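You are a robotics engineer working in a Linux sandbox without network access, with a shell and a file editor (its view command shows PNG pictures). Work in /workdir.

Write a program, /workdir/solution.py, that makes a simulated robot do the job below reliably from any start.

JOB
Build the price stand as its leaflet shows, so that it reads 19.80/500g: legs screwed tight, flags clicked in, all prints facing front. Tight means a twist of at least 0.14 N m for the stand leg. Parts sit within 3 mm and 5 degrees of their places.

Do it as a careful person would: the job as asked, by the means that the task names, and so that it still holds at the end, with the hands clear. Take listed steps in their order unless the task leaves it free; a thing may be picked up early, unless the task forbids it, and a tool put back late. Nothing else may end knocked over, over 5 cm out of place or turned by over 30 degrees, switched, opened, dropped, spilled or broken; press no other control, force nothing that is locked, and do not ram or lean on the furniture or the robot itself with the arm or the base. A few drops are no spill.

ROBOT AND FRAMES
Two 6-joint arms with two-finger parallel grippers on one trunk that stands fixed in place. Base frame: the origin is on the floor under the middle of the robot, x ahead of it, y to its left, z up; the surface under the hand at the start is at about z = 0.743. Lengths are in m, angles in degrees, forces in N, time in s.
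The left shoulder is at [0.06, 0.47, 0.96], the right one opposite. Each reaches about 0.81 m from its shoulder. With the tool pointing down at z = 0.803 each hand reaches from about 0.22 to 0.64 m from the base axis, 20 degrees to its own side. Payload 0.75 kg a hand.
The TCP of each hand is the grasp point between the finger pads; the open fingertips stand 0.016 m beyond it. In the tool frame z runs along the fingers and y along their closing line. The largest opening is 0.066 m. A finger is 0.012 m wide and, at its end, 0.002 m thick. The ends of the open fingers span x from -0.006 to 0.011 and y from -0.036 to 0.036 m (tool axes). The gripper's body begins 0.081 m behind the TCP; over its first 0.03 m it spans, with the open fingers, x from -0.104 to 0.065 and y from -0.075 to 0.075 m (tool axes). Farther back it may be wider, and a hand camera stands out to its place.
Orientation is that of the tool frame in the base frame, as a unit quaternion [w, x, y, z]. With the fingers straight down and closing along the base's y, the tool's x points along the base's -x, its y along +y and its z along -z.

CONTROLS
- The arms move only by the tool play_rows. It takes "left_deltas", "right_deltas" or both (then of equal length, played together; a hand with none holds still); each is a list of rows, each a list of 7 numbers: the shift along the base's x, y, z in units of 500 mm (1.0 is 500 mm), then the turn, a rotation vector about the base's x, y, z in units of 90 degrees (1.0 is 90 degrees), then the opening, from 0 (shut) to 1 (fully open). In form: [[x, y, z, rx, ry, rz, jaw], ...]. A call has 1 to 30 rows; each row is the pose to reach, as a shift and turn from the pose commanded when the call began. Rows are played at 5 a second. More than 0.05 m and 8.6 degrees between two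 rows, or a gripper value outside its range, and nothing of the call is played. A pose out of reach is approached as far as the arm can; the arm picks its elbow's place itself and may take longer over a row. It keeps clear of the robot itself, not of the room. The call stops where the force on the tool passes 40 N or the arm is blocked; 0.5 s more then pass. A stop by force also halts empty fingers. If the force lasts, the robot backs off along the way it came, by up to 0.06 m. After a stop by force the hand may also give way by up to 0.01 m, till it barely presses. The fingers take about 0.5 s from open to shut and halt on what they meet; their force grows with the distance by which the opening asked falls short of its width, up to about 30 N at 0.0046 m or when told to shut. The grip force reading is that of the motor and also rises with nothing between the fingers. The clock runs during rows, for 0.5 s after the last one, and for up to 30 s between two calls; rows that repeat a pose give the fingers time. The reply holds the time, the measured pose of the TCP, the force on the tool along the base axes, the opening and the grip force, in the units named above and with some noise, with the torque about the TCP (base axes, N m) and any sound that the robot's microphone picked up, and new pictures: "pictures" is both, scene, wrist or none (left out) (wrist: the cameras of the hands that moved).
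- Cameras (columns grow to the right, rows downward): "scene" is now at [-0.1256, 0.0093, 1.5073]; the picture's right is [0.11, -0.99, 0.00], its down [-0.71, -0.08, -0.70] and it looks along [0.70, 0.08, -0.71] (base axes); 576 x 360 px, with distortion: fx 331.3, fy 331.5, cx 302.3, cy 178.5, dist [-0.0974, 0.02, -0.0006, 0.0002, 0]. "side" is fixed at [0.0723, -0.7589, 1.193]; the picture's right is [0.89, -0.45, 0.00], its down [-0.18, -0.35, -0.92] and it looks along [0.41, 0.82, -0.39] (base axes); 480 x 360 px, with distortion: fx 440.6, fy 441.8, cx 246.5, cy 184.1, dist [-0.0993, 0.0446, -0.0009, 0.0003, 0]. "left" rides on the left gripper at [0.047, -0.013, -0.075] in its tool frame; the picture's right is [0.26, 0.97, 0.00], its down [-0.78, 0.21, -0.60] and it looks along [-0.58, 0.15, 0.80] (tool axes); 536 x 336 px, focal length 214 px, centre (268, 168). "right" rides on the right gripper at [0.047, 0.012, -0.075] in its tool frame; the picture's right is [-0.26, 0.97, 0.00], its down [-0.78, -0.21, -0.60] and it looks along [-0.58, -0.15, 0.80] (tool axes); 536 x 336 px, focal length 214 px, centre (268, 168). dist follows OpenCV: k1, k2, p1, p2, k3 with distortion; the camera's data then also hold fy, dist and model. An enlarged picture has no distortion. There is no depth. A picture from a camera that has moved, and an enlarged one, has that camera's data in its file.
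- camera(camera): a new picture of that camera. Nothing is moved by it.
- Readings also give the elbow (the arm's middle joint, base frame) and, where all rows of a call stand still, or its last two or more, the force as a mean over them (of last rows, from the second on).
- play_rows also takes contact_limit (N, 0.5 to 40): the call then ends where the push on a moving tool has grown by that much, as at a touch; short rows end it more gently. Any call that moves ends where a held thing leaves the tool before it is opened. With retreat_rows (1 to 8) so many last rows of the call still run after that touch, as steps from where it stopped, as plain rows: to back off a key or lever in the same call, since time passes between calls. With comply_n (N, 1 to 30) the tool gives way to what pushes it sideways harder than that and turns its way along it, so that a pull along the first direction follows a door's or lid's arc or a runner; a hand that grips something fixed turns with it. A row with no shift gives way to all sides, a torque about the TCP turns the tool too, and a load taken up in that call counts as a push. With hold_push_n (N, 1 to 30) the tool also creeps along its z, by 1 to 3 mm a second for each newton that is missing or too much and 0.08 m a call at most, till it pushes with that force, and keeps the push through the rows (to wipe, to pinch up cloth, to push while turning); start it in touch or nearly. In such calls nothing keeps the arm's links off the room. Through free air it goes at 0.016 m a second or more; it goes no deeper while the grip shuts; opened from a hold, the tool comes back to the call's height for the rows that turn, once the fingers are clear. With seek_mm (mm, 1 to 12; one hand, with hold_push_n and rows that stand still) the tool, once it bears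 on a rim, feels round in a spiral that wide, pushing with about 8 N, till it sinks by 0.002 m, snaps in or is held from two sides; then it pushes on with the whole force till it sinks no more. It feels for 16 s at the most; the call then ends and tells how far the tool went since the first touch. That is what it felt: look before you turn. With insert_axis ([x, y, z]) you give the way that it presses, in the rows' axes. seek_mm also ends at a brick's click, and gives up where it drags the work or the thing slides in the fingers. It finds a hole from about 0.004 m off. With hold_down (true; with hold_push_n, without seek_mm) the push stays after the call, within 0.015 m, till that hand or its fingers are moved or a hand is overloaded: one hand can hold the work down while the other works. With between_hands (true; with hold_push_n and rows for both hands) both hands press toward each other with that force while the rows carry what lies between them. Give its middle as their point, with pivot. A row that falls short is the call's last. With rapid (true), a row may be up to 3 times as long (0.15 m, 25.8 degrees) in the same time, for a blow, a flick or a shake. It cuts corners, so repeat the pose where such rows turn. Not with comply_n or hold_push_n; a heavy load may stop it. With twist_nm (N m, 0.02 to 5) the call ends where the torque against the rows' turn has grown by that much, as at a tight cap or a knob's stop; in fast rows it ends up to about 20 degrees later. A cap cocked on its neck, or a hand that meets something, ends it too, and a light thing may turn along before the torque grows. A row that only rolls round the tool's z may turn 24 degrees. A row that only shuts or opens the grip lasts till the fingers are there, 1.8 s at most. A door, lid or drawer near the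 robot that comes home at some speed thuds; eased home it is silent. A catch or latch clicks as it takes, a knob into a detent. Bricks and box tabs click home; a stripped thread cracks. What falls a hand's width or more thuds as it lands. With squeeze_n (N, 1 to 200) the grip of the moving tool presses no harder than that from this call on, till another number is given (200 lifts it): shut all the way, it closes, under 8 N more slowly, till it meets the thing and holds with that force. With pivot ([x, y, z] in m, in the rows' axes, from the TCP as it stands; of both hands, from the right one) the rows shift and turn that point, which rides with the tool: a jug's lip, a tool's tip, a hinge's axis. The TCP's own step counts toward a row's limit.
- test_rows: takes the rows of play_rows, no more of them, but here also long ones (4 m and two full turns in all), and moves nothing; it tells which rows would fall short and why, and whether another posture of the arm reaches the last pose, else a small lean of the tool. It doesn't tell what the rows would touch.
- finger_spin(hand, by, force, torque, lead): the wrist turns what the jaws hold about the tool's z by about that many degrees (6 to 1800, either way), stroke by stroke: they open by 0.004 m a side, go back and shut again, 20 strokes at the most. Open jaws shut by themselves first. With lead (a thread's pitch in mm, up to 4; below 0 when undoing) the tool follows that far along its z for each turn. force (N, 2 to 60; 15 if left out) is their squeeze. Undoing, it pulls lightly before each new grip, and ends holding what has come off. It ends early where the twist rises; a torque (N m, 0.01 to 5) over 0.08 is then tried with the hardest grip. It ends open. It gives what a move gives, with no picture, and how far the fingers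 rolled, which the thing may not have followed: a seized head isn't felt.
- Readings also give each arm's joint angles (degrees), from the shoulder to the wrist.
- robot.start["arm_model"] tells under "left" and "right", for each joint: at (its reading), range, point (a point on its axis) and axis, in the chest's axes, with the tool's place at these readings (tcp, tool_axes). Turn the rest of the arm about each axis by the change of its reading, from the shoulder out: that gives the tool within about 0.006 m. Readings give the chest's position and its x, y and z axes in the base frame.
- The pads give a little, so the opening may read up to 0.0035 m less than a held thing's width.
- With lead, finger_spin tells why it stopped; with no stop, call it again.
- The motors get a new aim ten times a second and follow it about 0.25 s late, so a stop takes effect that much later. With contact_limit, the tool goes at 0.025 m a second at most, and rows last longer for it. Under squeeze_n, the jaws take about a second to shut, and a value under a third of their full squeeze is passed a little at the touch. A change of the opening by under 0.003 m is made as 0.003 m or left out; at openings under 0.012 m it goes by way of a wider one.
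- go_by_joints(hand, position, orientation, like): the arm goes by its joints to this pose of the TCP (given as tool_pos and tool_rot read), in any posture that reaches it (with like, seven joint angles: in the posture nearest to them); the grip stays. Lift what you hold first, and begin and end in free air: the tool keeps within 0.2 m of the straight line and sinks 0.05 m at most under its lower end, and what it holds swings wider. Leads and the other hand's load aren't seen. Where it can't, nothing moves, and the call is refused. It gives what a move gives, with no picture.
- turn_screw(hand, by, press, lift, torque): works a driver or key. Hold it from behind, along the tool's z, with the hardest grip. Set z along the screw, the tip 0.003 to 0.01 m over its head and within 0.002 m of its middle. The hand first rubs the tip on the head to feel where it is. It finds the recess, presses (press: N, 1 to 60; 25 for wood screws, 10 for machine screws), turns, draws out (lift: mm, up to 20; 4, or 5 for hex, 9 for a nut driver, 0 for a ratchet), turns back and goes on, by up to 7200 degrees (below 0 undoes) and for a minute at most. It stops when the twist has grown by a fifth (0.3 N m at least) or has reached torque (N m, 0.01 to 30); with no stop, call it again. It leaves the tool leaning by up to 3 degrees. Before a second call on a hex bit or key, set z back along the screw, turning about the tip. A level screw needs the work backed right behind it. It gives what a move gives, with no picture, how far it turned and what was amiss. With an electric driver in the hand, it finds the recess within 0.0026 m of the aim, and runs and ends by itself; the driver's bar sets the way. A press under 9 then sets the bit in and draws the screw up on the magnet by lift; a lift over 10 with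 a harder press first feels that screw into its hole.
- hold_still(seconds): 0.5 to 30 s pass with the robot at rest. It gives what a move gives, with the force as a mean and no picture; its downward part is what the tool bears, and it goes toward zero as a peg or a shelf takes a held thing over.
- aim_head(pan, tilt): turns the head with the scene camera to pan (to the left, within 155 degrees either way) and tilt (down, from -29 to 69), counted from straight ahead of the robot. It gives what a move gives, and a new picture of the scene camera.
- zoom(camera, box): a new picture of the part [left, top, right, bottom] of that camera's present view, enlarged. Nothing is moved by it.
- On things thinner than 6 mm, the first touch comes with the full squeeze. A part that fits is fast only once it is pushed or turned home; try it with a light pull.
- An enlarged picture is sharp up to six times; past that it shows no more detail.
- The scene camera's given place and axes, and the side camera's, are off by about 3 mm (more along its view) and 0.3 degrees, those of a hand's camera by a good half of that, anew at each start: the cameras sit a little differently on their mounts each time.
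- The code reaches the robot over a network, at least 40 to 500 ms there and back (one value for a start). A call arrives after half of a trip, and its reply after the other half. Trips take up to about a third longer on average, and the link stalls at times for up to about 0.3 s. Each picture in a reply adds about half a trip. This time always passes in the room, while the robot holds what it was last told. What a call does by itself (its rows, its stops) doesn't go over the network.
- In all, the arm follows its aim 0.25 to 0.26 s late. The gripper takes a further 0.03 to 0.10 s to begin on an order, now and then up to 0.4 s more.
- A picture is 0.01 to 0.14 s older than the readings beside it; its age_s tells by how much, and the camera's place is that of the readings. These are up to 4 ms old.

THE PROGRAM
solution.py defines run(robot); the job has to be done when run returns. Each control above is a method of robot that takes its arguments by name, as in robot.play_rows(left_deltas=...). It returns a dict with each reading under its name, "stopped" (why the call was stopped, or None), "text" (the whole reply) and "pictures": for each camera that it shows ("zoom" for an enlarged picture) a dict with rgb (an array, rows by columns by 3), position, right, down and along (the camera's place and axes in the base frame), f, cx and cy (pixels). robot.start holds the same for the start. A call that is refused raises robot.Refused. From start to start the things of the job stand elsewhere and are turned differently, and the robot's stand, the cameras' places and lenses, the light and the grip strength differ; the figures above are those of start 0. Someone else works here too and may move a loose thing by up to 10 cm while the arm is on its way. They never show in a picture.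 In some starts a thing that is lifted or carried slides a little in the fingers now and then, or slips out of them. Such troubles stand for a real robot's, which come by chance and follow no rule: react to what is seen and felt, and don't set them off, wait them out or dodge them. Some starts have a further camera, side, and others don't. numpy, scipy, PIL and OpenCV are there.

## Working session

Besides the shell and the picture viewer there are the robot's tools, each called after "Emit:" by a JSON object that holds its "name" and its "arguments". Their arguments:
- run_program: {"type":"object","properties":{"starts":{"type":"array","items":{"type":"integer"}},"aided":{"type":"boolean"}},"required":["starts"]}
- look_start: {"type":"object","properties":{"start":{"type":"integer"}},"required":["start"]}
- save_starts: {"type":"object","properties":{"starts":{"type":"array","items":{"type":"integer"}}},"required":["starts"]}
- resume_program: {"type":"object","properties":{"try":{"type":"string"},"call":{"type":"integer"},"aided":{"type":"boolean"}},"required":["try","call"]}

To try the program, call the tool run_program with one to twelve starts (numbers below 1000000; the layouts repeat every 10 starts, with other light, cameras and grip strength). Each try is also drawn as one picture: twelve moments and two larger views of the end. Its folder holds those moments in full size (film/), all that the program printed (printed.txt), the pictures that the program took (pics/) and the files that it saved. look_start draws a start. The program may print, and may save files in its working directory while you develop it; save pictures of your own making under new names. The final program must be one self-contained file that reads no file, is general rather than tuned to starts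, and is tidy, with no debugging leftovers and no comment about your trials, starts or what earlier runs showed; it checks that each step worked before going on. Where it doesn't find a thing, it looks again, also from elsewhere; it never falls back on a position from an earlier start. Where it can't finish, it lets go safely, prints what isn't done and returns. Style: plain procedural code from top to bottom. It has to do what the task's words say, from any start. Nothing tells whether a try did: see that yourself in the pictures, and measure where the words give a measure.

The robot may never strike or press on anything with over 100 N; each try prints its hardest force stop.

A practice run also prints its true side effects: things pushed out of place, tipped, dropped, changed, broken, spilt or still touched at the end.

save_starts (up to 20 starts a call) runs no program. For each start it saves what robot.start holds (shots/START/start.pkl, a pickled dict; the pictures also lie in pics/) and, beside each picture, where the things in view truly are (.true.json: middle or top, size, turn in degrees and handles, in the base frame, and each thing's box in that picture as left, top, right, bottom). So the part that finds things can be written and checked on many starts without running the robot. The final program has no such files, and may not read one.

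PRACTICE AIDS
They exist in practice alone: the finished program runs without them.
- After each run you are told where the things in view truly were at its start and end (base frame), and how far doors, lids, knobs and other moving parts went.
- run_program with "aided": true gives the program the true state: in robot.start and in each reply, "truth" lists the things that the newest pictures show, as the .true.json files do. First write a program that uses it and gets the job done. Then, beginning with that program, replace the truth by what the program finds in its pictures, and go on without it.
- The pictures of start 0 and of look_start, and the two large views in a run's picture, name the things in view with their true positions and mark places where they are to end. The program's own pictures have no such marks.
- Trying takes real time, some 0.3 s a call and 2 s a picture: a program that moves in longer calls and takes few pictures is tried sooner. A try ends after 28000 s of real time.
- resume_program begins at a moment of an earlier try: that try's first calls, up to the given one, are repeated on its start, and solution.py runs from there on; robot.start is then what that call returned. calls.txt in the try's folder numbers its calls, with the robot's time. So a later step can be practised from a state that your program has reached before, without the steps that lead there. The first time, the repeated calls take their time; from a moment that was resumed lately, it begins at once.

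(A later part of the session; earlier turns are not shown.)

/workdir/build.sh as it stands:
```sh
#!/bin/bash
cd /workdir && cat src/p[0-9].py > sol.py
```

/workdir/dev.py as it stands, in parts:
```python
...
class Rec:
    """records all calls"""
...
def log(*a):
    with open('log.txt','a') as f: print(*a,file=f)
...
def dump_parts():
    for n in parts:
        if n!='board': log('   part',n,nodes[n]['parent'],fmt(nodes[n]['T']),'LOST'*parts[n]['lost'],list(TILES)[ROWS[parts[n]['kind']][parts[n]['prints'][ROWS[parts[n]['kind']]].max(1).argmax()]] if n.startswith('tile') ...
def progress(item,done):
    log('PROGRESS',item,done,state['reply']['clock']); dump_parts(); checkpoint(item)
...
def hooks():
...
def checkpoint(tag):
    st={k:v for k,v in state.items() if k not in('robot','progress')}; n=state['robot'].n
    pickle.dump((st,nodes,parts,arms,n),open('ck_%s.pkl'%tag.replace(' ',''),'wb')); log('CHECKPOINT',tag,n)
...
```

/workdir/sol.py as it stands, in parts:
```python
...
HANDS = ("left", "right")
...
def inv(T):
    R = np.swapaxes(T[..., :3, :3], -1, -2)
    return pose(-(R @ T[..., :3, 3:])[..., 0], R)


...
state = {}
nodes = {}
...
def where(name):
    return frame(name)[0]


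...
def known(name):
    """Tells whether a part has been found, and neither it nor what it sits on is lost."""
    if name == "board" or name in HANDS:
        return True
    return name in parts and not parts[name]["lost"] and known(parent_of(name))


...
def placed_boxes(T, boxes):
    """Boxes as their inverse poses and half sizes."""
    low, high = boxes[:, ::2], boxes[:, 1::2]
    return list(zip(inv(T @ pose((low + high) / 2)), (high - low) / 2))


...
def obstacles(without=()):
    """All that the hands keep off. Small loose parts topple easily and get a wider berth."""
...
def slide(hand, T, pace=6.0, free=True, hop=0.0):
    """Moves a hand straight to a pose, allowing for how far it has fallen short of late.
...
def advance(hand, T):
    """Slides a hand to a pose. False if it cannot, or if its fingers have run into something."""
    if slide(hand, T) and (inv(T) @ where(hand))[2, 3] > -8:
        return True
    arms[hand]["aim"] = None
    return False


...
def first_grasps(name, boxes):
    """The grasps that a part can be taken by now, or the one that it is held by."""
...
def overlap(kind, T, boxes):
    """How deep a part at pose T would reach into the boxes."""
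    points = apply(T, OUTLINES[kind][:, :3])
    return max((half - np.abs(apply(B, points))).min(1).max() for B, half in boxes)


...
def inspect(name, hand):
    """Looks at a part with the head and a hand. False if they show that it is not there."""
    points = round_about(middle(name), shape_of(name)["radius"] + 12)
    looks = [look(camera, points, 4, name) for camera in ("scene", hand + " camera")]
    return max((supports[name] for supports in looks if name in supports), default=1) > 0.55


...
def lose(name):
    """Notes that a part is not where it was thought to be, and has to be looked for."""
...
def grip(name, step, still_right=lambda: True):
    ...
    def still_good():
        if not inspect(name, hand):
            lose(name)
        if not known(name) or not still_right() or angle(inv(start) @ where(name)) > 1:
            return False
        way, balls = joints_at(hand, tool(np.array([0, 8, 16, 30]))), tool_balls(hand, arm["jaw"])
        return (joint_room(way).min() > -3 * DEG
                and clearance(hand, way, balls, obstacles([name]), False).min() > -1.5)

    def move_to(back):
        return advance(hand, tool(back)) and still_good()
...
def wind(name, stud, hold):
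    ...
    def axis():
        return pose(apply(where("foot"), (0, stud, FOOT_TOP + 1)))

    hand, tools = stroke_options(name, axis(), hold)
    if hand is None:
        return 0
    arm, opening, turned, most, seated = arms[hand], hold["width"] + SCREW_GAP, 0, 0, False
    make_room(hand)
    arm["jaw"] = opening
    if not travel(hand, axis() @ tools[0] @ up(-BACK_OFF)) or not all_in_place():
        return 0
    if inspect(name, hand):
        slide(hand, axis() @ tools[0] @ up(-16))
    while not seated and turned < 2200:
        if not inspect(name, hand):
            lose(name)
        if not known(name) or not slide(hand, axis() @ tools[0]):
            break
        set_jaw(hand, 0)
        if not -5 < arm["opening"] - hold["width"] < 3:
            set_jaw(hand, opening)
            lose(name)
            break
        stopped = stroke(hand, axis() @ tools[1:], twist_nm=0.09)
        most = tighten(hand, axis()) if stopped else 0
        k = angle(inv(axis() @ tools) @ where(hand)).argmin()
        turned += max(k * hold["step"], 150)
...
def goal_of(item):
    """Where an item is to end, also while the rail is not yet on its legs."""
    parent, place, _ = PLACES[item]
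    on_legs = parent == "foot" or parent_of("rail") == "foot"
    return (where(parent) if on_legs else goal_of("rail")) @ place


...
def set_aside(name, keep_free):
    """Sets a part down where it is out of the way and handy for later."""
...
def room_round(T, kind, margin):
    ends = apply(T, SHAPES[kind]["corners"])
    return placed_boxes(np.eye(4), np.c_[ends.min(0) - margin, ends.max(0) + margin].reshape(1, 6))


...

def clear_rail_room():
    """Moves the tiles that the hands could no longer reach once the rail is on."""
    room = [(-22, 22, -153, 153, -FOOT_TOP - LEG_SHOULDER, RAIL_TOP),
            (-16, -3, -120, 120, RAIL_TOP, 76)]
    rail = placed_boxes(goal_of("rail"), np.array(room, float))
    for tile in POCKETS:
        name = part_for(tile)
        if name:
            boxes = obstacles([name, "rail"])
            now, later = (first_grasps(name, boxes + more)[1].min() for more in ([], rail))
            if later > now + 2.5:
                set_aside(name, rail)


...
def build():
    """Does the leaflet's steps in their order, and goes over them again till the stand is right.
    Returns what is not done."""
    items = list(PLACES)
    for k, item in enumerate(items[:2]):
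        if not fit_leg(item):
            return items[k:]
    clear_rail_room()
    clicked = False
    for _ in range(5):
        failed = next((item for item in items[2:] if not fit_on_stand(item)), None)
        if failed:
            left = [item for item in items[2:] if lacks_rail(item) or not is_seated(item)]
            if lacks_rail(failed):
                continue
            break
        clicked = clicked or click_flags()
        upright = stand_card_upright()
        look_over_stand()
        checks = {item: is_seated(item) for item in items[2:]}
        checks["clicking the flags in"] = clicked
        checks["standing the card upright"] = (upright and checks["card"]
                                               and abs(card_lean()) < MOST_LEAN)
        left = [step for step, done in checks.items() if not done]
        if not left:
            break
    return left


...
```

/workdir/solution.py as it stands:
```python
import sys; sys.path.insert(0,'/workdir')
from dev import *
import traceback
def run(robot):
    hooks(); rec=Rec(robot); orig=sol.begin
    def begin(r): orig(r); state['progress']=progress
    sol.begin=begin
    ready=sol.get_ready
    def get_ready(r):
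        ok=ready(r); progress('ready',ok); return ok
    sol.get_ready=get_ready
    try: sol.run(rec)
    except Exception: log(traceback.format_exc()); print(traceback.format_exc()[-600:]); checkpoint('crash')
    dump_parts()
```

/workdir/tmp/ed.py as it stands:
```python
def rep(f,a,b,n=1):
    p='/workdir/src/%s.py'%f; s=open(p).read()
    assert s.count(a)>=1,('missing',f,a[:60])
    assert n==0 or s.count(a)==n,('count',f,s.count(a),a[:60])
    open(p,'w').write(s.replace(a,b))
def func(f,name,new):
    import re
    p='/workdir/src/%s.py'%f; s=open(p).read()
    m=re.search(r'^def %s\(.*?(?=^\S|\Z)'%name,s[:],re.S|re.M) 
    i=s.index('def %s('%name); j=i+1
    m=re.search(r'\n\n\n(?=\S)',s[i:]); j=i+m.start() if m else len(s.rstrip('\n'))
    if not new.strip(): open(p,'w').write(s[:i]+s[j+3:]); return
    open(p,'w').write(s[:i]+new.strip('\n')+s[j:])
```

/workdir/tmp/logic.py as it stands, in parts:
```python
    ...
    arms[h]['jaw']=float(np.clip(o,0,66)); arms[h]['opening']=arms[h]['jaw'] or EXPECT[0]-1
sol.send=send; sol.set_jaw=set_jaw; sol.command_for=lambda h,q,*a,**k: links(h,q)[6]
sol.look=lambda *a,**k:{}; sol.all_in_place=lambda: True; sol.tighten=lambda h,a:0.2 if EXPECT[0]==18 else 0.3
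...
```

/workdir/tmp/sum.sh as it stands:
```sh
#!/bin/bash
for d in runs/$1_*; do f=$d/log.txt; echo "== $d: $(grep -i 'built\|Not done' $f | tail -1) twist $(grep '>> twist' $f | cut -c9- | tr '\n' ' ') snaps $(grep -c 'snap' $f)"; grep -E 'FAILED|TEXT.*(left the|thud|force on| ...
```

```bash
cd /workdir/tmp; cat > e50.py <<'E'
from ed import *
func('p7','clear_rail_room','''
def rail_room():
    """The space that the rail and its tiles will take up, with all that lies below them."""
    room = [(-22, 22, -153, 153, -FOOT_TOP - LEG_SHOULDER, RAIL_TOP),
            (-16, -3, -120, 120, RAIL_TOP, 76)]
    return placed_boxes(goal_of("rail"), np.array(room, float))


def clear_foot_room():
    """Moves the tiles that the foot might topple if it slides while a leg is screwed on."""
    for name in filter(None, map(part_for, POCKETS)):
        if overlap(parts[name]["kind"], where(name), room_round(where("foot"), "foot", 17)) > 0:
            set_aside(name, room_round(where("foot"), "foot", 25) + rail_room())


def clear_rail_room():
    """Moves the tiles that the hands could no longer reach once the rail is on."""
    for name in filter(None, map(part_for, POCKETS)):
        boxes = obstacles([name, "rail"])
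        now, later = (first_grasps(name, boxes + more)[1].min() for more in ([], rail_room()))
        if later > now + 2.5:
            set_aside(name, rail_room())
''')
rep('p7','''    items = list(PLACES)
    for k, item in enumerate(items[:2]):
''','''    items = list(PLACES)
    for k, item in enumerate(items[:2]):
        clear_foot_room()
''')
rep('p6','''    if inspect(name, hand):
        slide(hand, axis() @ tools[0] @ up(-16))
    while not seated and turned < 2200:
        if not inspect(name, hand):
            lose(name)
        if not known(name) or not slide(hand, axis() @ tools[0]):
            break
''','''    if not inspect(name, hand):
        lose(name)
        return 0
    slide(hand, axis() @ tools[0] @ up(-16))
    while not seated and turned < 2200:
        inspect(name, hand)
        if not advance(hand, axis() @ tools[0]):
            break
''')
E
python3 e50.py; cd ..; ./py tmp/logic.py 38 35 34; cat tmp/w/38/log.txt | grep -v move | head -20 | cut -c1-220
```

```text
r(sol.build()))
                        ~~~~~~~~~^^
  File "/workdir/sol.py", line 2683, in build
    upright = stand_card_upright()
  File "/workdir/sol.py", line 2436, in stand_card_upright
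    straighten_card()
    ~~~~~~~~~~~~~~~^^
  File "/workdir/tmp/logic.py", line 48, in straighten
    n=state['robot'].n; _str()
                        ~~~~^^
  File "/workdir/sol.py", line 2422, in straighten_card
    note(state["robot"].hold_still(seconds=1))
    ~~~~^^^^^^^^^^^^^^^^^^^^^^^^^^^^^^^^^^^^^^
  File "/workdir/sol.py", line 555, in note
    q = np.radians(np.delete(reply[hand + "_joint angles"], 2))
                             ~~~~~^^^^^^^^^^^^^^^^^^^^^^^^
KeyError: 'left_joint angles'

38 r l l w0.2 w0.3 leftl r w0.2 w0.3 right l l rail r l yuan l one l nine r l point l eight r r r zero l weigh l card l G3/14 star r G3/28 round l r click 55s
           ~~~~~~~~~~~~^^^^^^
  File "/workdir/sol.py", line 2650, in fit_on_stand
    stand_card_upright()
    ~~~~~~~~~~~~~~~~~~^^
  File "/workdir/sol.py", line 2436, in stand_card_upright
    straighten_card()
    ~~~~~~~~~~~~~~~^^
  File "/workdir/tmp/logic.py", line 48, in straighten
    n=state['robot'].n; _str()
                        ~~~~^^
  File "/workdir/sol.py", line 2422, in straighten_card
    note(state["robot"].hold_still(seconds=1))
    ~~~~^^^^^^^^^^^^^^^^^^^^^^^^^^^^^^^^^^^^^^
  File "/workdir/sol.py", line 555, in note
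    q = np.radians(np.delete(reply[hand + "_joint angles"], 2))
                             ~~~~~^^^^^^^^^^^^^^^^^^^^^^^^
KeyError: 'left_joint angles'

35 r l r w0.2 w0.3 leftl r w0.2 w0.3 right r r rail r yuan l l one r r r nine r point r eight r zero l r weigh r card 52s
           ~~~~~~~~~~~~^^^^^^
  File "/workdir/sol.py", line 2650, in fit_on_stand
    stand_card_upright()
    ~~~~~~~~~~~~~~~~~~^^
  File "/workdir/sol.py", line 2436, in stand_card_upright
    straighten_card()
    ~~~~~~~~~~~~~~~^^
  File "/workdir/tmp/logic.py", line 48, in straighten
    n=state['robot'].n; _str()
                        ~~~~^^
  File "/workdir/sol.py", line 2422, in straighten_card
    note(state["robot"].hold_still(seconds=1))
    ~~~~^^^^^^^^^^^^^^^^^^^^^^^^^^^^^^^^^^^^^^
  File "/workdir/sol.py", line 555, in note
    q = np.radians(np.delete(reply[hand + "_joint angles"], 2))
                             ~~~~~^^^^^^^^^^^^^^^^^^^^^^^^
KeyError: 'left_joint angles'

34 l w0.2 w0.3 leftl l l r r w0.2 w0.3 right l rail l yuan l one r r l nine r l point l eight l zero l weigh l card 52s
# 0 t=0 set_aside tile30 4 [[[ 24.5   0.2 -12.    0.    0.    0. ] [ 67.58 135.03  37.  ]] [[ 24.5   0.3 -48.    0.    0.    0. ] [ 22. 153.  48.]] [[  34.     0.3 -117.     0.     0.     0. ] [  6.5 120.   21. ]]]
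## 0 t=0 plan tile30 4 [-33.5  33.8 109.8   0.    0.   -0. ]
## 0 plan -> {hand=right tool=[ -86.3  -92.9   57.2  -97.7 -120.1  -26.5] width=10.00 cost=7.79 target=[-135. -110.   28.    0.    0.   90.] final=False} cpu 1
## 0 t=0 grip tile30 4 {hand=right tool=[ -86.3  -92.9   57.2  -97.7 -120.1  -26.5] width=10.00 cost=7.79 target=[-135. -110.   28.    0.    0.   90.] final=False} <function carry_out.<locals>.<lambda> at 0x7fc2f7ba3560>
## 3 grip -> True cpu 0
## 4 t=13 plan tile30 4 [-33.5  33.8 109.8   0.    0.   -0. ]
## 4 plan -> {hand=right tool=[ -86.3  -92.9   92.3  -97.7 -120.1  -26.5] width=10.00 cost=9.10 target=[-135. -110.   28.    0.    0.   90.] final=False} cpu 0
## 4 t=13 put tile30 4 board [-135. -110.   28.    0.    0.   90.] 0
## 9 put -> True cpu 2
# 9 set_aside -> True cpu 3
# 9 t=33 fit left leg
## 9 t=33 plan leg 0 [-24.5  79.8  17.5   0.    0.   -0. ]
## 9 plan -> {hand=left tool=[-96.4 171.9  22.5  -2.2 176.4   0.1] width=18 cost=9.08 target=[  45.   150.    13.9 -134.4    0.   119.7] final=False} cpu 0
## 9 t=33 grip leg 0 {hand=left tool=[-96.4 171.9  22.5  -2.2 176.4   0.1] width=18 cost=9.08 target=[  45.   150.    13.9 -134.4    0.   119.7] final=False} <function carry_out.<locals>.<lambda> at 0x7fc2f7ba2f20>
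## 13 grip -> True cpu 0
## 14 t=52 plan leg 0 [-24.5  79.8  17.5   0.    0.   -0. ]
## 14 plan -> {hand=left tool=[-96.3 171.9  57.5  -2.2 176.4   0.1] width=18 cost=10.17 target=[  45.   150.    13.9 -134.4    0.   119.7] final=False} cpu 0
## 14 t=52 put leg 0 board [  45.   150.    13.9 -134.4    0.   119.7] 0
## 19 put -> True cpu 0
## 19 t=69 plan leg 0 [-24.5  79.8  17.5   0.    0.   -0. ]
```

```bash
cd /workdir; python3 - <<'E'
p='tmp/logic.py'; s=open(p).read()
s=s.replace("sol.send=send;","sol.note=lambda r:r; sol.send=send;")
open(p,'w').write(s)
E
./py tmp/logic.py 38 35; awk 'length>100' sol.py; ./py tmp/d7.py 30 2>&1 | tail -5
```

```text
38 r l l w0.2 w0.3 leftl r w0.2 w0.3 right l l rail r l yuan l one l nine r l point l eight r r r zero l weigh l card l G3/14 star r G3/28 round l r click S strai [] 52s
35 r l r w0.2 w0.3 leftl r w0.2 w0.3 right r r rail r yuan l l one r r r nine r point r eight r zero l r weigh r card l G3/14 star r G3/30 round l r click S strai [] 55s
scene {} missing ['tile30'] weak ['card/boa 0.99/0.75/1.57', 'leg/lyi 0.92/0.78/1.58', 'leg/lyi 0.82/0.62/1.34']
left camera {'card': np.float64(0.72)} missing ['tile30'] weak []
right camera {} missing ['tile30'] weak []
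left camera {} missing [] weak []
30 yuan:0/0/25 one:0/0/3 nine:0/1/8 point:0/0/16 eight:0/0/1 zero:1/1/5 weight:0/0/6 three:0/0/12 five:0/0/12 seven:0/0/23 50s
```

```bash
cd /workdir; cat > tmp/full2.py <<'E'
import sys; sys.path.insert(0,'/workdir')
from dev import *
import traceback, copy
def run(robot):
    hooks(); rec=Rec(robot); orig=sol.begin
    def begin(r): orig(r); state['progress']=progress
    sol.begin=begin
    ready=sol.get_ready
    def get_ready(r):
        ok=ready(r); progress('ready',ok); return ok
    sol.get_ready=get_ready
    cal=sol.calibrate_mount; fe=sol.fit_edges
    def calibrate(h):
        F=[]
        def f(*a): F.append(fe(*a)); return F[-1]
        sol.fit_edges=f; r=cal(h); sol.fit_edges=fe
        log('MOUNT',h,r,nodes[h+' camera']['T'][:3,3],F[0] and (F[0]['support'],(inv(where(h))@F[0]['T'])[:3,3])); return r
    sol.calibrate_mount=calibrate
    fb=sol.find_board; first=[1]
    def find_board(near):
        if first:
            first.clear(); ab=sol.absorb; sol.absorb=lambda *a:None
            for h in HANDS: calibrate(h)
            sol.absorb=ab
        return fb(near)
    sol.find_board=find_board
    try: sol.run(rec)
    except Exception: log(traceback.format_exc()); print(traceback.format_exc()[-600:]); checkpoint('crash')
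    dump_parts()
E
./build.sh; cp tmp/full2.py solution.py; df -h /workdir | tail -1
```

```text
/dev/vda        252G   24G   58G  29% /
```

Emit:
{"name": "run_program", "arguments": {"starts": [220,221,223,225,228,229,238,239]}}

```text
start 220: the program ran to its end; ended at 1438 s after 987 calls; force stops 0; side effects: none; picture: runs/045_start220/film.png
truly, at the start (base frame, m): tile rail middle [0.535, -0.01, 0.768], turned -90.0 degrees; yuan tile middle [0.656, -0.183, 0.748], turned -71.0 degrees; number one tile middle [0.309, -0.016, 0.779], turned 176.0 degrees; number nine tile middle [0.382, -0.298, 0.771], turned -136.0 degrees; point tile middle [0.571, -0.235, 0.78], turned -90.0 degrees; number eight tile middle [0.599, 0.136, 0.779], turned -174.0 degrees; number zero tile middle [0.625, -0.064, 0.771], turned -108.0 degrees; weight tile middle [0.455, 0.215, 0.78], turned -90.0 degrees; red name card middle [0.595, -0.01, 0.814], turned -90.0 degrees; stand leg middle [0.354, 0.127, 0.762], turned -173.0 degrees; stand leg middle [0.355, -0.165, 0.782], turned -90.0 degrees; orange star flag middle [0.33, 0.05, 0.832], turned -90.0 degrees; green round flag middle [0.33, -0.07, 0.831], turned -90.0 degrees; number three tile middle [0.397, 0.215, 0.78], turned -90.0 degrees; stand foot middle [0.43, -0.01, 0.763], turned -90.0 degrees; number five tile middle [0.339, -0.235, 0.78], turned -90.0 degrees
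truly, at the end (base frame, m): tile rail middle [0.429, -0.009, 0.83], turned -89.0 degrees; yuan tile middle [0.419, 0.093, 0.861], turned -89.0 degrees; number one tile middle [0.419, 0.059, 0.861], turned -89.0 degrees; number nine tile middle [0.419, 0.025, 0.861], turned -89.0 degrees; point tile middle [0.42, -0.001, 0.861], turned -89.0 degrees; number eight tile middle [0.42, -0.029, 0.861], turned -89.0 degrees; number zero tile middle [0.42, -0.062, 0.861], turned -89.0 degrees; weight tile middle [0.421, -0.104, 0.861], turned -89.0 degrees; red name card middle [0.44, -0.009, 0.895], turned -89.0 degrees; stand leg middle [0.429, 0.071, 0.795], turned 89.0 degrees; stand leg middle [0.43, -0.089, 0.795], turned 92.0 degrees; orange star flag middle [0.428, 0.127, 0.913], turned -89.0 degrees; green round flag middle [0.43, -0.145, 0.911], turned -89.0 degrees; clear divider middle [0.39, -0.436, 0.79], turned 0.0 degrees; clear divider middle [0.39, -0.398, 0.79], turned 0.0 degrees; clear divider middle [0.39, -0.474, 0.79], turned 0.0 degrees

start 221: the program ran to its end; ended at 1486 s after 963 calls; force stops 0; side effects: none; picture: runs/045_start221/film.png
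truly, at the start (base frame, m): tile rail middle [0.535, -0.01, 0.768], turned -90.0 degrees; yuan tile middle [0.414, -0.189, 0.779], turned 123.0 degrees; number one tile middle [0.659, 0.212, 0.748], turned -84.0 degrees; number nine tile middle [0.527, -0.188, 0.779], turned -118.0 degrees; point tile middle [0.571, -0.235, 0.78], turned -90.0 degrees; number eight tile middle [0.471, 0.267, 0.771], turned -22.0 degrees; number zero tile middle [0.308, -0.139, 0.779], turned -67.0 degrees; weight tile middle [0.455, 0.215, 0.78], turned -90.0 degrees; red name card middle [0.595, -0.01, 0.814], turned -90.0 degrees; stand leg middle [0.359, 0.123, 0.762], turned -84.0 degrees; stand leg middle [0.369, -0.157, 0.762], turned -70.0 degrees; orange star flag middle [0.33, 0.05, 0.832], turned -90.0 degrees; green round flag middle [0.33, -0.07, 0.831], turned -90.0 degrees; number five tile middle [0.339, -0.235, 0.78], turned -90.0 degrees; number three tile middle [0.397, 0.215, 0.78], turned -90.0 degrees; clear divider middle [0.39, -0.36, 0.79], turned 0.0 degrees
truly, at the end (base frame, m): tile rail middle [0.43, -0.01, 0.83], turned -90.0 degrees; yuan tile middle [0.42, 0.092, 0.861], turned -90.0 degrees; number one tile middle [0.421, 0.058, 0.861], turned -90.0 degrees; number nine tile middle [0.421, 0.025, 0.861], turned -90.0 degrees; point tile middle [0.421, -0.003, 0.861], turned -90.0 degrees; number eight tile middle [0.421, -0.03, 0.861], turned -90.0 degrees; number zero tile middle [0.421, -0.063, 0.861], turned -90.0 degrees; weight tile middle [0.421, -0.104, 0.861], turned -90.0 degrees; red name card middle [0.441, -0.01, 0.895], turned -90.0 degrees; stand leg middle [0.43, 0.07, 0.795], turned 49.0 degrees; stand leg middle [0.431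, -0.09, 0.795], turned -97.0 degrees; orange star flag middle [0.429, 0.126, 0.913], turned -90.0 degrees; green round flag middle [0.43, -0.146, 0.911], turned -90.0 degrees; clear divider middle [0.39, -0.436, 0.79], turned 0.0 degrees; clear divider middle [0.39, -0.398, 0.79], turned 0.0 degrees; clear divider middle [0.39, -0.474, 0.79], turned 0.0 degrees

start 223: the program ran to its end; ended at 1384 s after 1013 calls; force stops 0; side effects: none; picture: runs/045_start223/film.png
truly, at the start (base frame, m): tile rail middle [0.535, -0.01, 0.768], turned -90.0 degrees; yuan tile middle [0.529, -0.32, 0.764], turned 161.0 degrees; number one tile middle [0.36, 0.278, 0.771], turned -127.0 degrees; number nine tile middle [0.303, -0.171, 0.779], turned 91.0 degrees; point tile middle [0.571, -0.235, 0.78], turned -90.0 degrees; number eight tile middle [0.251, 0.133, 0.745], turned 91.0 degrees; number zero tile middle [0.657, -0.208, 0.748], turned -79.0 degrees; weight tile middle [0.455, 0.215, 0.78], turned -90.0 degrees; red name card middle [0.595, -0.01, 0.814], turned -90.0 degrees; stand leg middle [0.355, 0.145, 0.782], turned -90.0 degrees; stand leg middle [0.355, -0.165, 0.782], turned -90.0 degrees; orange star flag middle [0.33, 0.05, 0.832], turned -90.0 degrees; green round flag middle [0.33, -0.07, 0.831], turned -90.0 degrees; number three tile middle [0.397, 0.215, 0.78], turned -90.0 degrees; number five tile middle [0.339, -0.235, 0.78], turned -90.0 degrees; stand foot middle [0.43, -0.01, 0.763], turned -90.0 degrees
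truly, at the end (base frame, m): tile rail middle [0.429, -0.012, 0.83], turned -91.0 degrees; yuan tile middle [0.422, 0.091, 0.861], turned -91.0 degrees; number one tile middle [0.421, 0.056, 0.861], turned -91.0 degrees; number nine tile middle [0.421, 0.023, 0.861], turned -91.0 degrees; point tile middle [0.42, -0.004, 0.861], turned -91.0 degrees; number eight tile middle [0.42, -0.031, 0.861], turned -91.0 degrees; number zero tile middle [0.419, -0.065, 0.861], turned -91.0 degrees; weight tile middle [0.419, -0.107, 0.861], turned -91.0 degrees; red name card middle [0.44, -0.011, 0.895], turned -91.0 degrees; stand leg middle [0.43, 0.069, 0.795], turned 154.0 degrees; stand leg middle [0.428, -0.091, 0.795], turned 87.0 degrees; orange star flag middle [0.432, 0.124, 0.913], turned -91.0 degrees; green round flag middle [0.427, -0.148, 0.911], turned -91.0 degrees; clear divider middle [0.39, -0.436, 0.79], turned 0.0 degrees; clear divider middle [0.39, -0.398, 0.79], turned 0.0 degrees; clear divider middle [0.39, -0.474, 0.79], turned 0.0 degrees

start 225: the program ran to its end; ended at 1661 s after 1079 calls; force stops 0; side effects: none; picture: runs/045_start225/film.png
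truly, at the start (base frame, m): tile rail middle [0.535, -0.11, 0.768], turned -90.0 degrees; yuan tile middle [0.504, -0.387, 0.771], turned -22.0 degrees; number one tile middle [0.578, 0.021, 0.779], turned 71.0 degrees; number nine tile middle [0.4, -0.419, 0.76], turned 14.0 degrees; point tile middle [0.571, -0.335, 0.78], turned -90.0 degrees; number eight tile middle [0.434, 0.053, 0.779], turned -72.0 degrees; number zero tile middle [0.431, -0.256, 0.779], turned 119.0 degrees; weight tile middle [0.455, 0.115, 0.78], turned -90.0 degrees; red name card middle [0.595, -0.11, 0.814], turned -90.0 degrees; stand leg middle [0.353, 0.032, 0.762], turned 161.0 degrees; stand leg middle [0.355, -0.265, 0.782], turned -90.0 degrees; orange star flag middle [0.33, -0.05, 0.832], turned -90.0 degrees; green round flag middle [0.33, -0.17, 0.831], turned -90.0 degrees; number five tile middle [0.339, -0.335, 0.78], turned -90.0 degrees; clear divider middle [0.39, -0.46, 0.79], turned 0.0 degrees; number three tile middle [0.397, 0.115, 0.78], turned -90.0 degrees
truly, at the end (base frame, m): tile rail middle [0.427, -0.11, 0.83], turned -88.0 degrees; yuan tile middle [0.415, -0.008, 0.861], turned -88.0 degrees; number one tile middle [0.416, -0.041, 0.861], turned -88.0 degrees; number nine tile middle [0.417, -0.075, 0.861], turned -88.0 degrees; point tile middle [0.418, -0.103, 0.861], turned -88.0 degrees; number eight tile middle [0.419, -0.129, 0.861], turned -88.0 degrees; number zero tile middle [0.42, -0.164, 0.861], turned -88.0 degrees; weight tile middle [0.422, -0.205, 0.861], turned -88.0 degrees; red name card middle [0.438, -0.109, 0.895], turned -88.0 degrees; stand leg middle [0.425, -0.03, 0.795], turned 150.0 degrees; stand leg middle [0.43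, -0.19, 0.795], turned 23.0 degrees; orange star flag middle [0.423, 0.026, 0.913], turned -88.0 degrees; green round flag middle [0.432, -0.245, 0.911], turned -88.0 degrees; clear divider middle [0.39, -0.46, 0.79], turned 0.0 degrees; number five tile middle [0.339, -0.334, 0.78], turned -90.0 degrees; clear divider middle [0.39, -0.498, 0.79], turned 0.0 degrees

start 228: the program ran to its end; ended at 1668 s after 1116 calls; force stops 0; side effects: none; picture: runs/045_start228/film.png
truly, at the start (base frame, m): tile rail middle [0.582, 0.061, 0.768], turned 91.0 degrees; yuan tile middle [0.491, -0.185, 0.771], turned 48.0 degrees; number one tile middle [0.607, 0.268, 0.779], turned 5.0 degrees; number nine tile middle [0.417, 0.006, 0.779], turned 101.0 degrees; point tile middle [0.621, -0.135, 0.78], turned -90.0 degrees; number eight tile middle [0.348, 0.299, 0.779], turned 85.0 degrees; number zero tile middle [0.566, -0.208, 0.757], turned -120.0 degrees; weight tile middle [0.505, 0.315, 0.78], turned -90.0 degrees; red name card middle [0.645, 0.09, 0.814], turned -90.0 degrees; stand leg middle [0.404, 0.262, 0.762], turned -72.0 degrees; stand leg middle [0.405, -0.065, 0.782], turned -90.0 degrees; orange star flag middle [0.38, 0.15, 0.832], turned -90.0 degrees; green round flag middle [0.38, 0.03, 0.831], turned -90.0 degrees; number five tile middle [0.389, -0.135, 0.78], turned -90.0 degrees; number three tile middle [0.447, 0.315, 0.78], turned -90.0 degrees; clear divider middle [0.44, -0.26, 0.79], turned 0.0 degrees
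truly, at the end (base frame, m): tile rail middle [0.48, 0.091, 0.83], turned -91.0 degrees; yuan tile middle [0.472, 0.193, 0.861], turned -91.0 degrees; number one tile middle [0.471, 0.159, 0.861], turned -91.0 degrees; number nine tile middle [0.471, 0.125, 0.861], turned -91.0 degrees; point tile middle [0.471, 0.098, 0.861], turned -91.0 degrees; number eight tile middle [0.47, 0.071, 0.861], turned -91.0 degrees; number zero tile middle [0.47, 0.038, 0.861], turned -91.0 degrees; weight tile middle [0.47, -0.003, 0.861], turned -91.0 degrees; red name card middle [0.491, 0.091, 0.895], turned -91.0 degrees; stand leg middle [0.48, 0.171, 0.795], turned 150.0 degrees; stand leg middle [0.478, 0.011, 0.795], turned -147.0 degrees; orange star flag middle [0.482, 0.227, 0.913], turned -91.0 degrees; green round flag middle [0.478, -0.045, 0.911], turned -90.0 degrees; purple price tag middle [0.385, -0.45, 0.768], turned -90.0 degrees; clear divider middle [0.44, -0.374, 0.79], turned 0.0 degrees; clear divider middle [0.44, -0.336, 0.79], turned 0.0 degrees

start 229: the program ran to its end; ended at 1514 s after 868 calls; force stops 0; side effects: none; picture: runs/045_start229/film.png
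truly, at the start (base frame, m): tile rail middle [0.535, 0.09, 0.768], turned -90.0 degrees; yuan tile middle [0.307, -0.115, 0.779], turned 69.0 degrees; number one tile middle [0.455, 0.262, 0.779], turned 42.0 degrees; number nine tile middle [0.298, -0.036, 0.779], turned 128.0 degrees; point tile middle [0.571, -0.135, 0.78], turned -90.0 degrees; number eight tile middle [0.535, 0.269, 0.779], turned 121.0 degrees; number zero tile middle [0.302, -0.159, 0.779], turned -99.0 degrees; weight tile middle [0.455, 0.315, 0.78], turned -90.0 degrees; red name card middle [0.595, 0.09, 0.814], turned -90.0 degrees; stand leg middle [0.354, 0.252, 0.762], turned -87.0 degrees; stand leg middle [0.378, -0.076, 0.764], turned 22.0 degrees; orange star flag middle [0.33, 0.15, 0.832], turned -90.0 degrees; green round flag middle [0.33, 0.03, 0.831], turned -90.0 degrees; number five tile middle [0.339, -0.135, 0.78], turned -90.0 degrees; clear divider middle [0.39, -0.26, 0.79], turned 0.0 degrees; clear divider middle [0.39, -0.298, 0.79], turned 0.0 degrees
truly, at the end (base frame, m): tile rail middle [0.43, 0.09, 0.83], turned -90.0 degrees; yuan tile middle [0.422, 0.191, 0.861], turned -91.0 degrees; number one tile middle [0.422, 0.158, 0.861], turned -90.0 degrees; number nine tile middle [0.421, 0.124, 0.861], turned -90.0 degrees; point tile middle [0.421, 0.097, 0.861], turned -90.0 degrees; number eight tile middle [0.421, 0.07, 0.861], turned -90.0 degrees; number zero tile middle [0.42, 0.036, 0.861], turned -90.0 degrees; weight tile middle [0.42, -0.005, 0.861], turned -90.0 degrees; red name card middle [0.441, 0.089, 0.895], turned -90.0 degrees; stand leg middle [0.431, 0.17, 0.795], turned 139.0 degrees; stand leg middle [0.429, 0.01, 0.795],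 turned -110.0 degrees; orange star flag middle [0.431, 0.226, 0.913], turned -91.0 degrees; green round flag middle [0.429, -0.046, 0.911], turned -90.0 degrees; purple price tag middle [0.335, -0.45, 0.768], turned -90.0 degrees; clear divider middle [0.39, -0.374, 0.79], turned 0.0 degrees; clear divider middle [0.39, -0.336, 0.79], turned 0.0 degrees

start 238: the program ran to its end; ended at 1019 s after 583 calls; force stops 0; side effects: none; picture: runs/045_start238/film.png
truly, at the start (base frame, m): tile rail middle [0.582, 0.061, 0.768], turned 91.0 degrees; yuan tile middle [0.491, -0.185, 0.771], turned 48.0 degrees; number one tile middle [0.607, 0.268, 0.779], turned 5.0 degrees; number nine tile middle [0.417, 0.006, 0.779], turned 101.0 degrees; point tile middle [0.621, -0.135, 0.78], turned -90.0 degrees; number eight tile middle [0.348, 0.299, 0.779], turned 85.0 degrees; number zero tile middle [0.566, -0.208, 0.757], turned -120.0 degrees; weight tile middle [0.505, 0.315, 0.78], turned -90.0 degrees; red name card middle [0.645, 0.09, 0.814], turned -90.0 degrees; stand leg middle [0.404, 0.262, 0.762], turned -72.0 degrees; stand leg middle [0.405, -0.065, 0.782], turned -90.0 degrees; orange star flag middle [0.38, 0.15, 0.832], turned -90.0 degrees; green round flag middle [0.38, 0.03, 0.831], turned -90.0 degrees; number five tile middle [0.389, -0.135, 0.78], turned -90.0 degrees; clear divider middle [0.44, -0.26, 0.79], turned 0.0 degrees; clear divider middle [0.44, -0.298, 0.79], turned 0.0 degrees
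truly, at the end (base frame, m): tile rail middle [0.403, 0.139, 0.784], turned -133.0 degrees; yuan tile middle [0.491, -0.185, 0.771], turned 48.0 degrees; number one tile middle [0.37, 0.069, 0.767], turned 6.0 degrees; number nine tile middle [0.373, -0.017, 0.779], turned -1.0 degrees; point tile middle [0.621, -0.135, 0.78], turned -90.0 degrees; number eight tile middle [0.348, 0.3, 0.779], turned 85.0 degrees; number zero tile middle [0.566, -0.208, 0.757], turned -120.0 degrees; weight tile middle [0.505, 0.316, 0.78], turned -90.0 degrees; red name card middle [0.645, 0.09, 0.814], turned -90.0 degrees; stand leg middle [0.48, 0.172, 0.795], turned 140.0 degrees; stand leg middle [0.475, 0.013, 0.795], turned -131.0 degrees; orange star flag middle [0.368, 0.157, 0.833], turned -156.0 degrees; green round flag middle [0.39, 0.022, 0.831], turned -91.0 degrees; purple price tag middle [0.385, -0.45, 0.768], turned -90.0 degrees; clear divider middle [0.44, -0.374, 0.79], turned 0.0 degrees; clear divider middle [0.44, -0.336, 0.79], turned 0.0 degrees

start 239: the program ran to its end; ended at 1566 s after 918 calls; force stops 0; side effects: none; picture: runs/045_start239/film.png
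truly, at the start (base frame, m): tile rail middle [0.535, 0.09, 0.768], turned -90.0 degrees; yuan tile middle [0.307, -0.115, 0.779], turned 69.0 degrees; number one tile middle [0.455, 0.262, 0.779], turned 42.0 degrees; number nine tile middle [0.298, -0.036, 0.779], turned 128.0 degrees; point tile middle [0.571, -0.135, 0.78], turned -90.0 degrees; number eight tile middle [0.535, 0.269, 0.779], turned 121.0 degrees; number zero tile middle [0.302, -0.159, 0.779], turned -99.0 degrees; weight tile middle [0.455, 0.315, 0.78], turned -90.0 degrees; red name card middle [0.595, 0.09, 0.814], turned -90.0 degrees; stand leg middle [0.354, 0.252, 0.762], turned -87.0 degrees; stand leg middle [0.378, -0.076, 0.764], turned 22.0 degrees; orange star flag middle [0.33, 0.15, 0.832], turned -90.0 degrees; green round flag middle [0.33, 0.03, 0.831], turned -90.0 degrees; number five tile middle [0.339, -0.135, 0.78], turned -90.0 degrees; clear divider middle [0.39, -0.26, 0.79], turned 0.0 degrees; stand foot middle [0.43, 0.09, 0.763], turned -90.0 degrees
truly, at the end (base frame, m): tile rail middle [0.427, 0.091, 0.83], turned -92.0 degrees; yuan tile middle [0.421, 0.193, 0.861], turned -92.0 degrees; number one tile middle [0.42, 0.159, 0.861], turned -92.0 degrees; number nine tile middle [0.419, 0.125, 0.861], turned -92.0 degrees; point tile middle [0.418, 0.098, 0.861], turned -92.0 degrees; number eight tile middle [0.417, 0.071, 0.861], turned -92.0 degrees; number zero tile middle [0.416, 0.038, 0.861], turned -92.0 degrees; weight tile middle [0.415, -0.003, 0.861], turned -92.0 degrees; red name card middle [0.438, 0.09, 0.895], turned -92.0 degrees; stand leg middle [0.429, 0.171, 0.795], turned 138.0 degrees; stand leg middle [0.425, 0.011, 0.795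], turned -123.0 degrees; orange star flag middle [0.431, 0.227, 0.913], turned -92.0 degrees; green round flag middle [0.423, -0.045, 0.911], turned -91.0 degrees; purple price tag middle [0.335, -0.45, 0.768], turned -90.0 degrees; clear divider middle [0.39, -0.374, 0.79], turned 0.0 degrees; clear divider middle [0.39, -0.336, 0.79], turned 0.0 degrees
```

```bash
cd /workdir; tmp/sum.sh 045; grep -h MOUNT runs/045_*/log.txt | cut -c1-150
```

```text
== runs/045_start220: >> 987 The price stand is built. twist  0.19  0.28  0.27  snaps 2
## 658 t=1021 clear_way tile30 7 zero
## 708 t=1087 put_back card
== runs/045_start221: >> 963 The price stand is built. twist  0.26  0.28  snaps 2
== runs/045_start223: >> 1013 The price stand is built. twist  0.34  0.26  snaps 2
== runs/045_start225: >> 1079 The price stand is built. twist  0.27  0.32  snaps 2
== runs/045_start228: >> 1116 The price stand is built. twist  0.30  0.21  0.27  snaps 1
== runs/045_start229: >> 868 The price stand is built. twist  0.26  0.20  0.28  snaps 1
== runs/045_start238: >> 583 Not done: rail, yuan, one, nine, point, eight, zero, weight, card, star, round twist  0.24  0.19  0.28  snaps 0
## 459 t=814 clear_way rail rail
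   TEXT 537 stopped in row 16 (left hand): the held thing left the tool; the commanded pose is now the measured one
  TRAVEL FAILED left [ -27.3    6.6  131.   120.3 -124.4   10.9]
### 537 t=934 lose rail
### 542 t=939 lose star
### 544 t=939 lose tile30 2
## 582 t=1014 clear_way rail rail
## 582 t=1014 clear_way rail rail
## 582 t=1014 clear_way rail rail
== runs/045_start239: >> 918 The price stand is built. twist  0.32  0.19  0.07  0.37  snaps 1
MOUNT left True [ 47.21 -13.12 -76.58] (0.9644670050761421, array([0.52, 0.86, 1.69]))
MOUNT right True [ 48.37  12.56 -76.19] (0.9641025641025641, array([-1.56, -0.34,  1.65]))
MOUNT left True [ 47.21 -13.12 -76.58] (0.9949238578680203, array([ 0.03, -0.01, -0.69]))
MOUNT right True [ 48.37  12.56 -76.19] (0.9593908629441624, array([-0.01,  0.03,  0.01]))
MOUNT left True [ 49.14 -12.81 -77.71] (0.9898477157360406, array([-1.57,  0.05,  2.24]))
MOUNT right True [ 47.23  12.88 -76.75] (0.9898477157360406, array([-0.45, -0.38,  2.02]))
MOUNT left True [ 49.14 -12.81 -77.71] (1.0, array([-0.01, -0.01, -0.  ]))
MOUNT right True [ 47.23  12.88 -76.75] (0.9438775510204082, array([ 0.  ,  0.01, -0.01]))
MOUNT left True [ 48.86 -13.68 -77.27] (0.9591836734693877, array([-2.27,  1.23,  2.82]))
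MOUNT right True [ 46.67  12.7  -75.21] (0.9795918367346939, array([ 0.74, -0.23,  0.3 ]))
MOUNT left True [ 48.86 -13.68 -77.27] (1.0, array([ 0.05, -0.  , -0.69]))
MOUNT right True [ 46.67  12.7  -75.21] (0.9390862944162437, array([-0.04, -0.  ,  0.68]))
MOUNT left True [ 46.33 -13.18 -78.26] (1.0, array([0.89, 0.93, 3.11]))
MOUNT right True [ 45.21  12.53 -73.83] (1.0, array([ 2.12, -0.43, -1.12]))
MOUNT left True [ 46.33 -13.18 -78.26] (1.0, array([-0.  , -0.  , -0.01]))
MOUNT right True [ 45.21  12.53 -73.83] (0.9744897959183674, array([-0.03, -0.01,  0.68]))
MOUNT left True [ 47.16 -12.27 -77.42] (0.9796954314720813, array([-0.19, -0.49,  2.13]))
MOUNT right True [ 46.34  13.39 -78.56] (0.9744897959183674, array([ 0.59, -0.53,  4.52]))
MOUNT left False [ 47.16 -12.27 -77.42] (0.5005600637836823, array([-0.66, -0.01,  2.19]))
MOUNT right True [ 46.34  13.39 -78.56] (0.9898477157360406, array([ 0.01,  0.04, -0.62]))
MOUNT left True [ 48.12 -14.24 -76.64] (0.9846938775510204, array([-0.74,  1.74,  1.38]))
MOUNT right True [ 45.79  12.46 -75.55] (0.9489795918367347, array([ 0.89, -0.13,  0.51]))
MOUNT left True [ 48.12 -14.24 -76.64] (1.0, array([ 0.03,  0.02, -0.69]))
MOUNT right True [ 45.79  12.46 -75.55] (0.9695431472081218, array([-0.02,  0.04, -0.03]))
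MOUNT left True [ 48.2  -13.5  -76.36] (0.9948979591836735, array([-0.84,  0.99,  1.3 ]))
MOUNT right True [ 48.92  13.5  -78.63] (0.9846153846153847, array([-2.07, -0.97,  3.32]))
MOUNT left True [ 48.2  -13.5  -76.36] (1.0, array([0., 0., 0.]))
MOUNT right True [ 48.92  13.5  -78.63] (0.868020304568528, array([-0.65,  0.01,  1.46]))
MOUNT left True [ 45.63 -11.81 -76.37] (0.9897959183673469, array([ 1.52, -0.28,  1.08]))
MOUNT right True [ 45.75  12.05 -75.82] (1.0, array([1.5 , 0.01, 0.94]))
MOUNT left True [ 45.63 -11.81 -76.37] (0.9846153846153847, array([-0.06, -0.  ,  1.39]))
MOUNT right True [ 45.75  12.05 -75.82] (0.9795918367346939, array([-0.03,  0.01,  0.68]))
```

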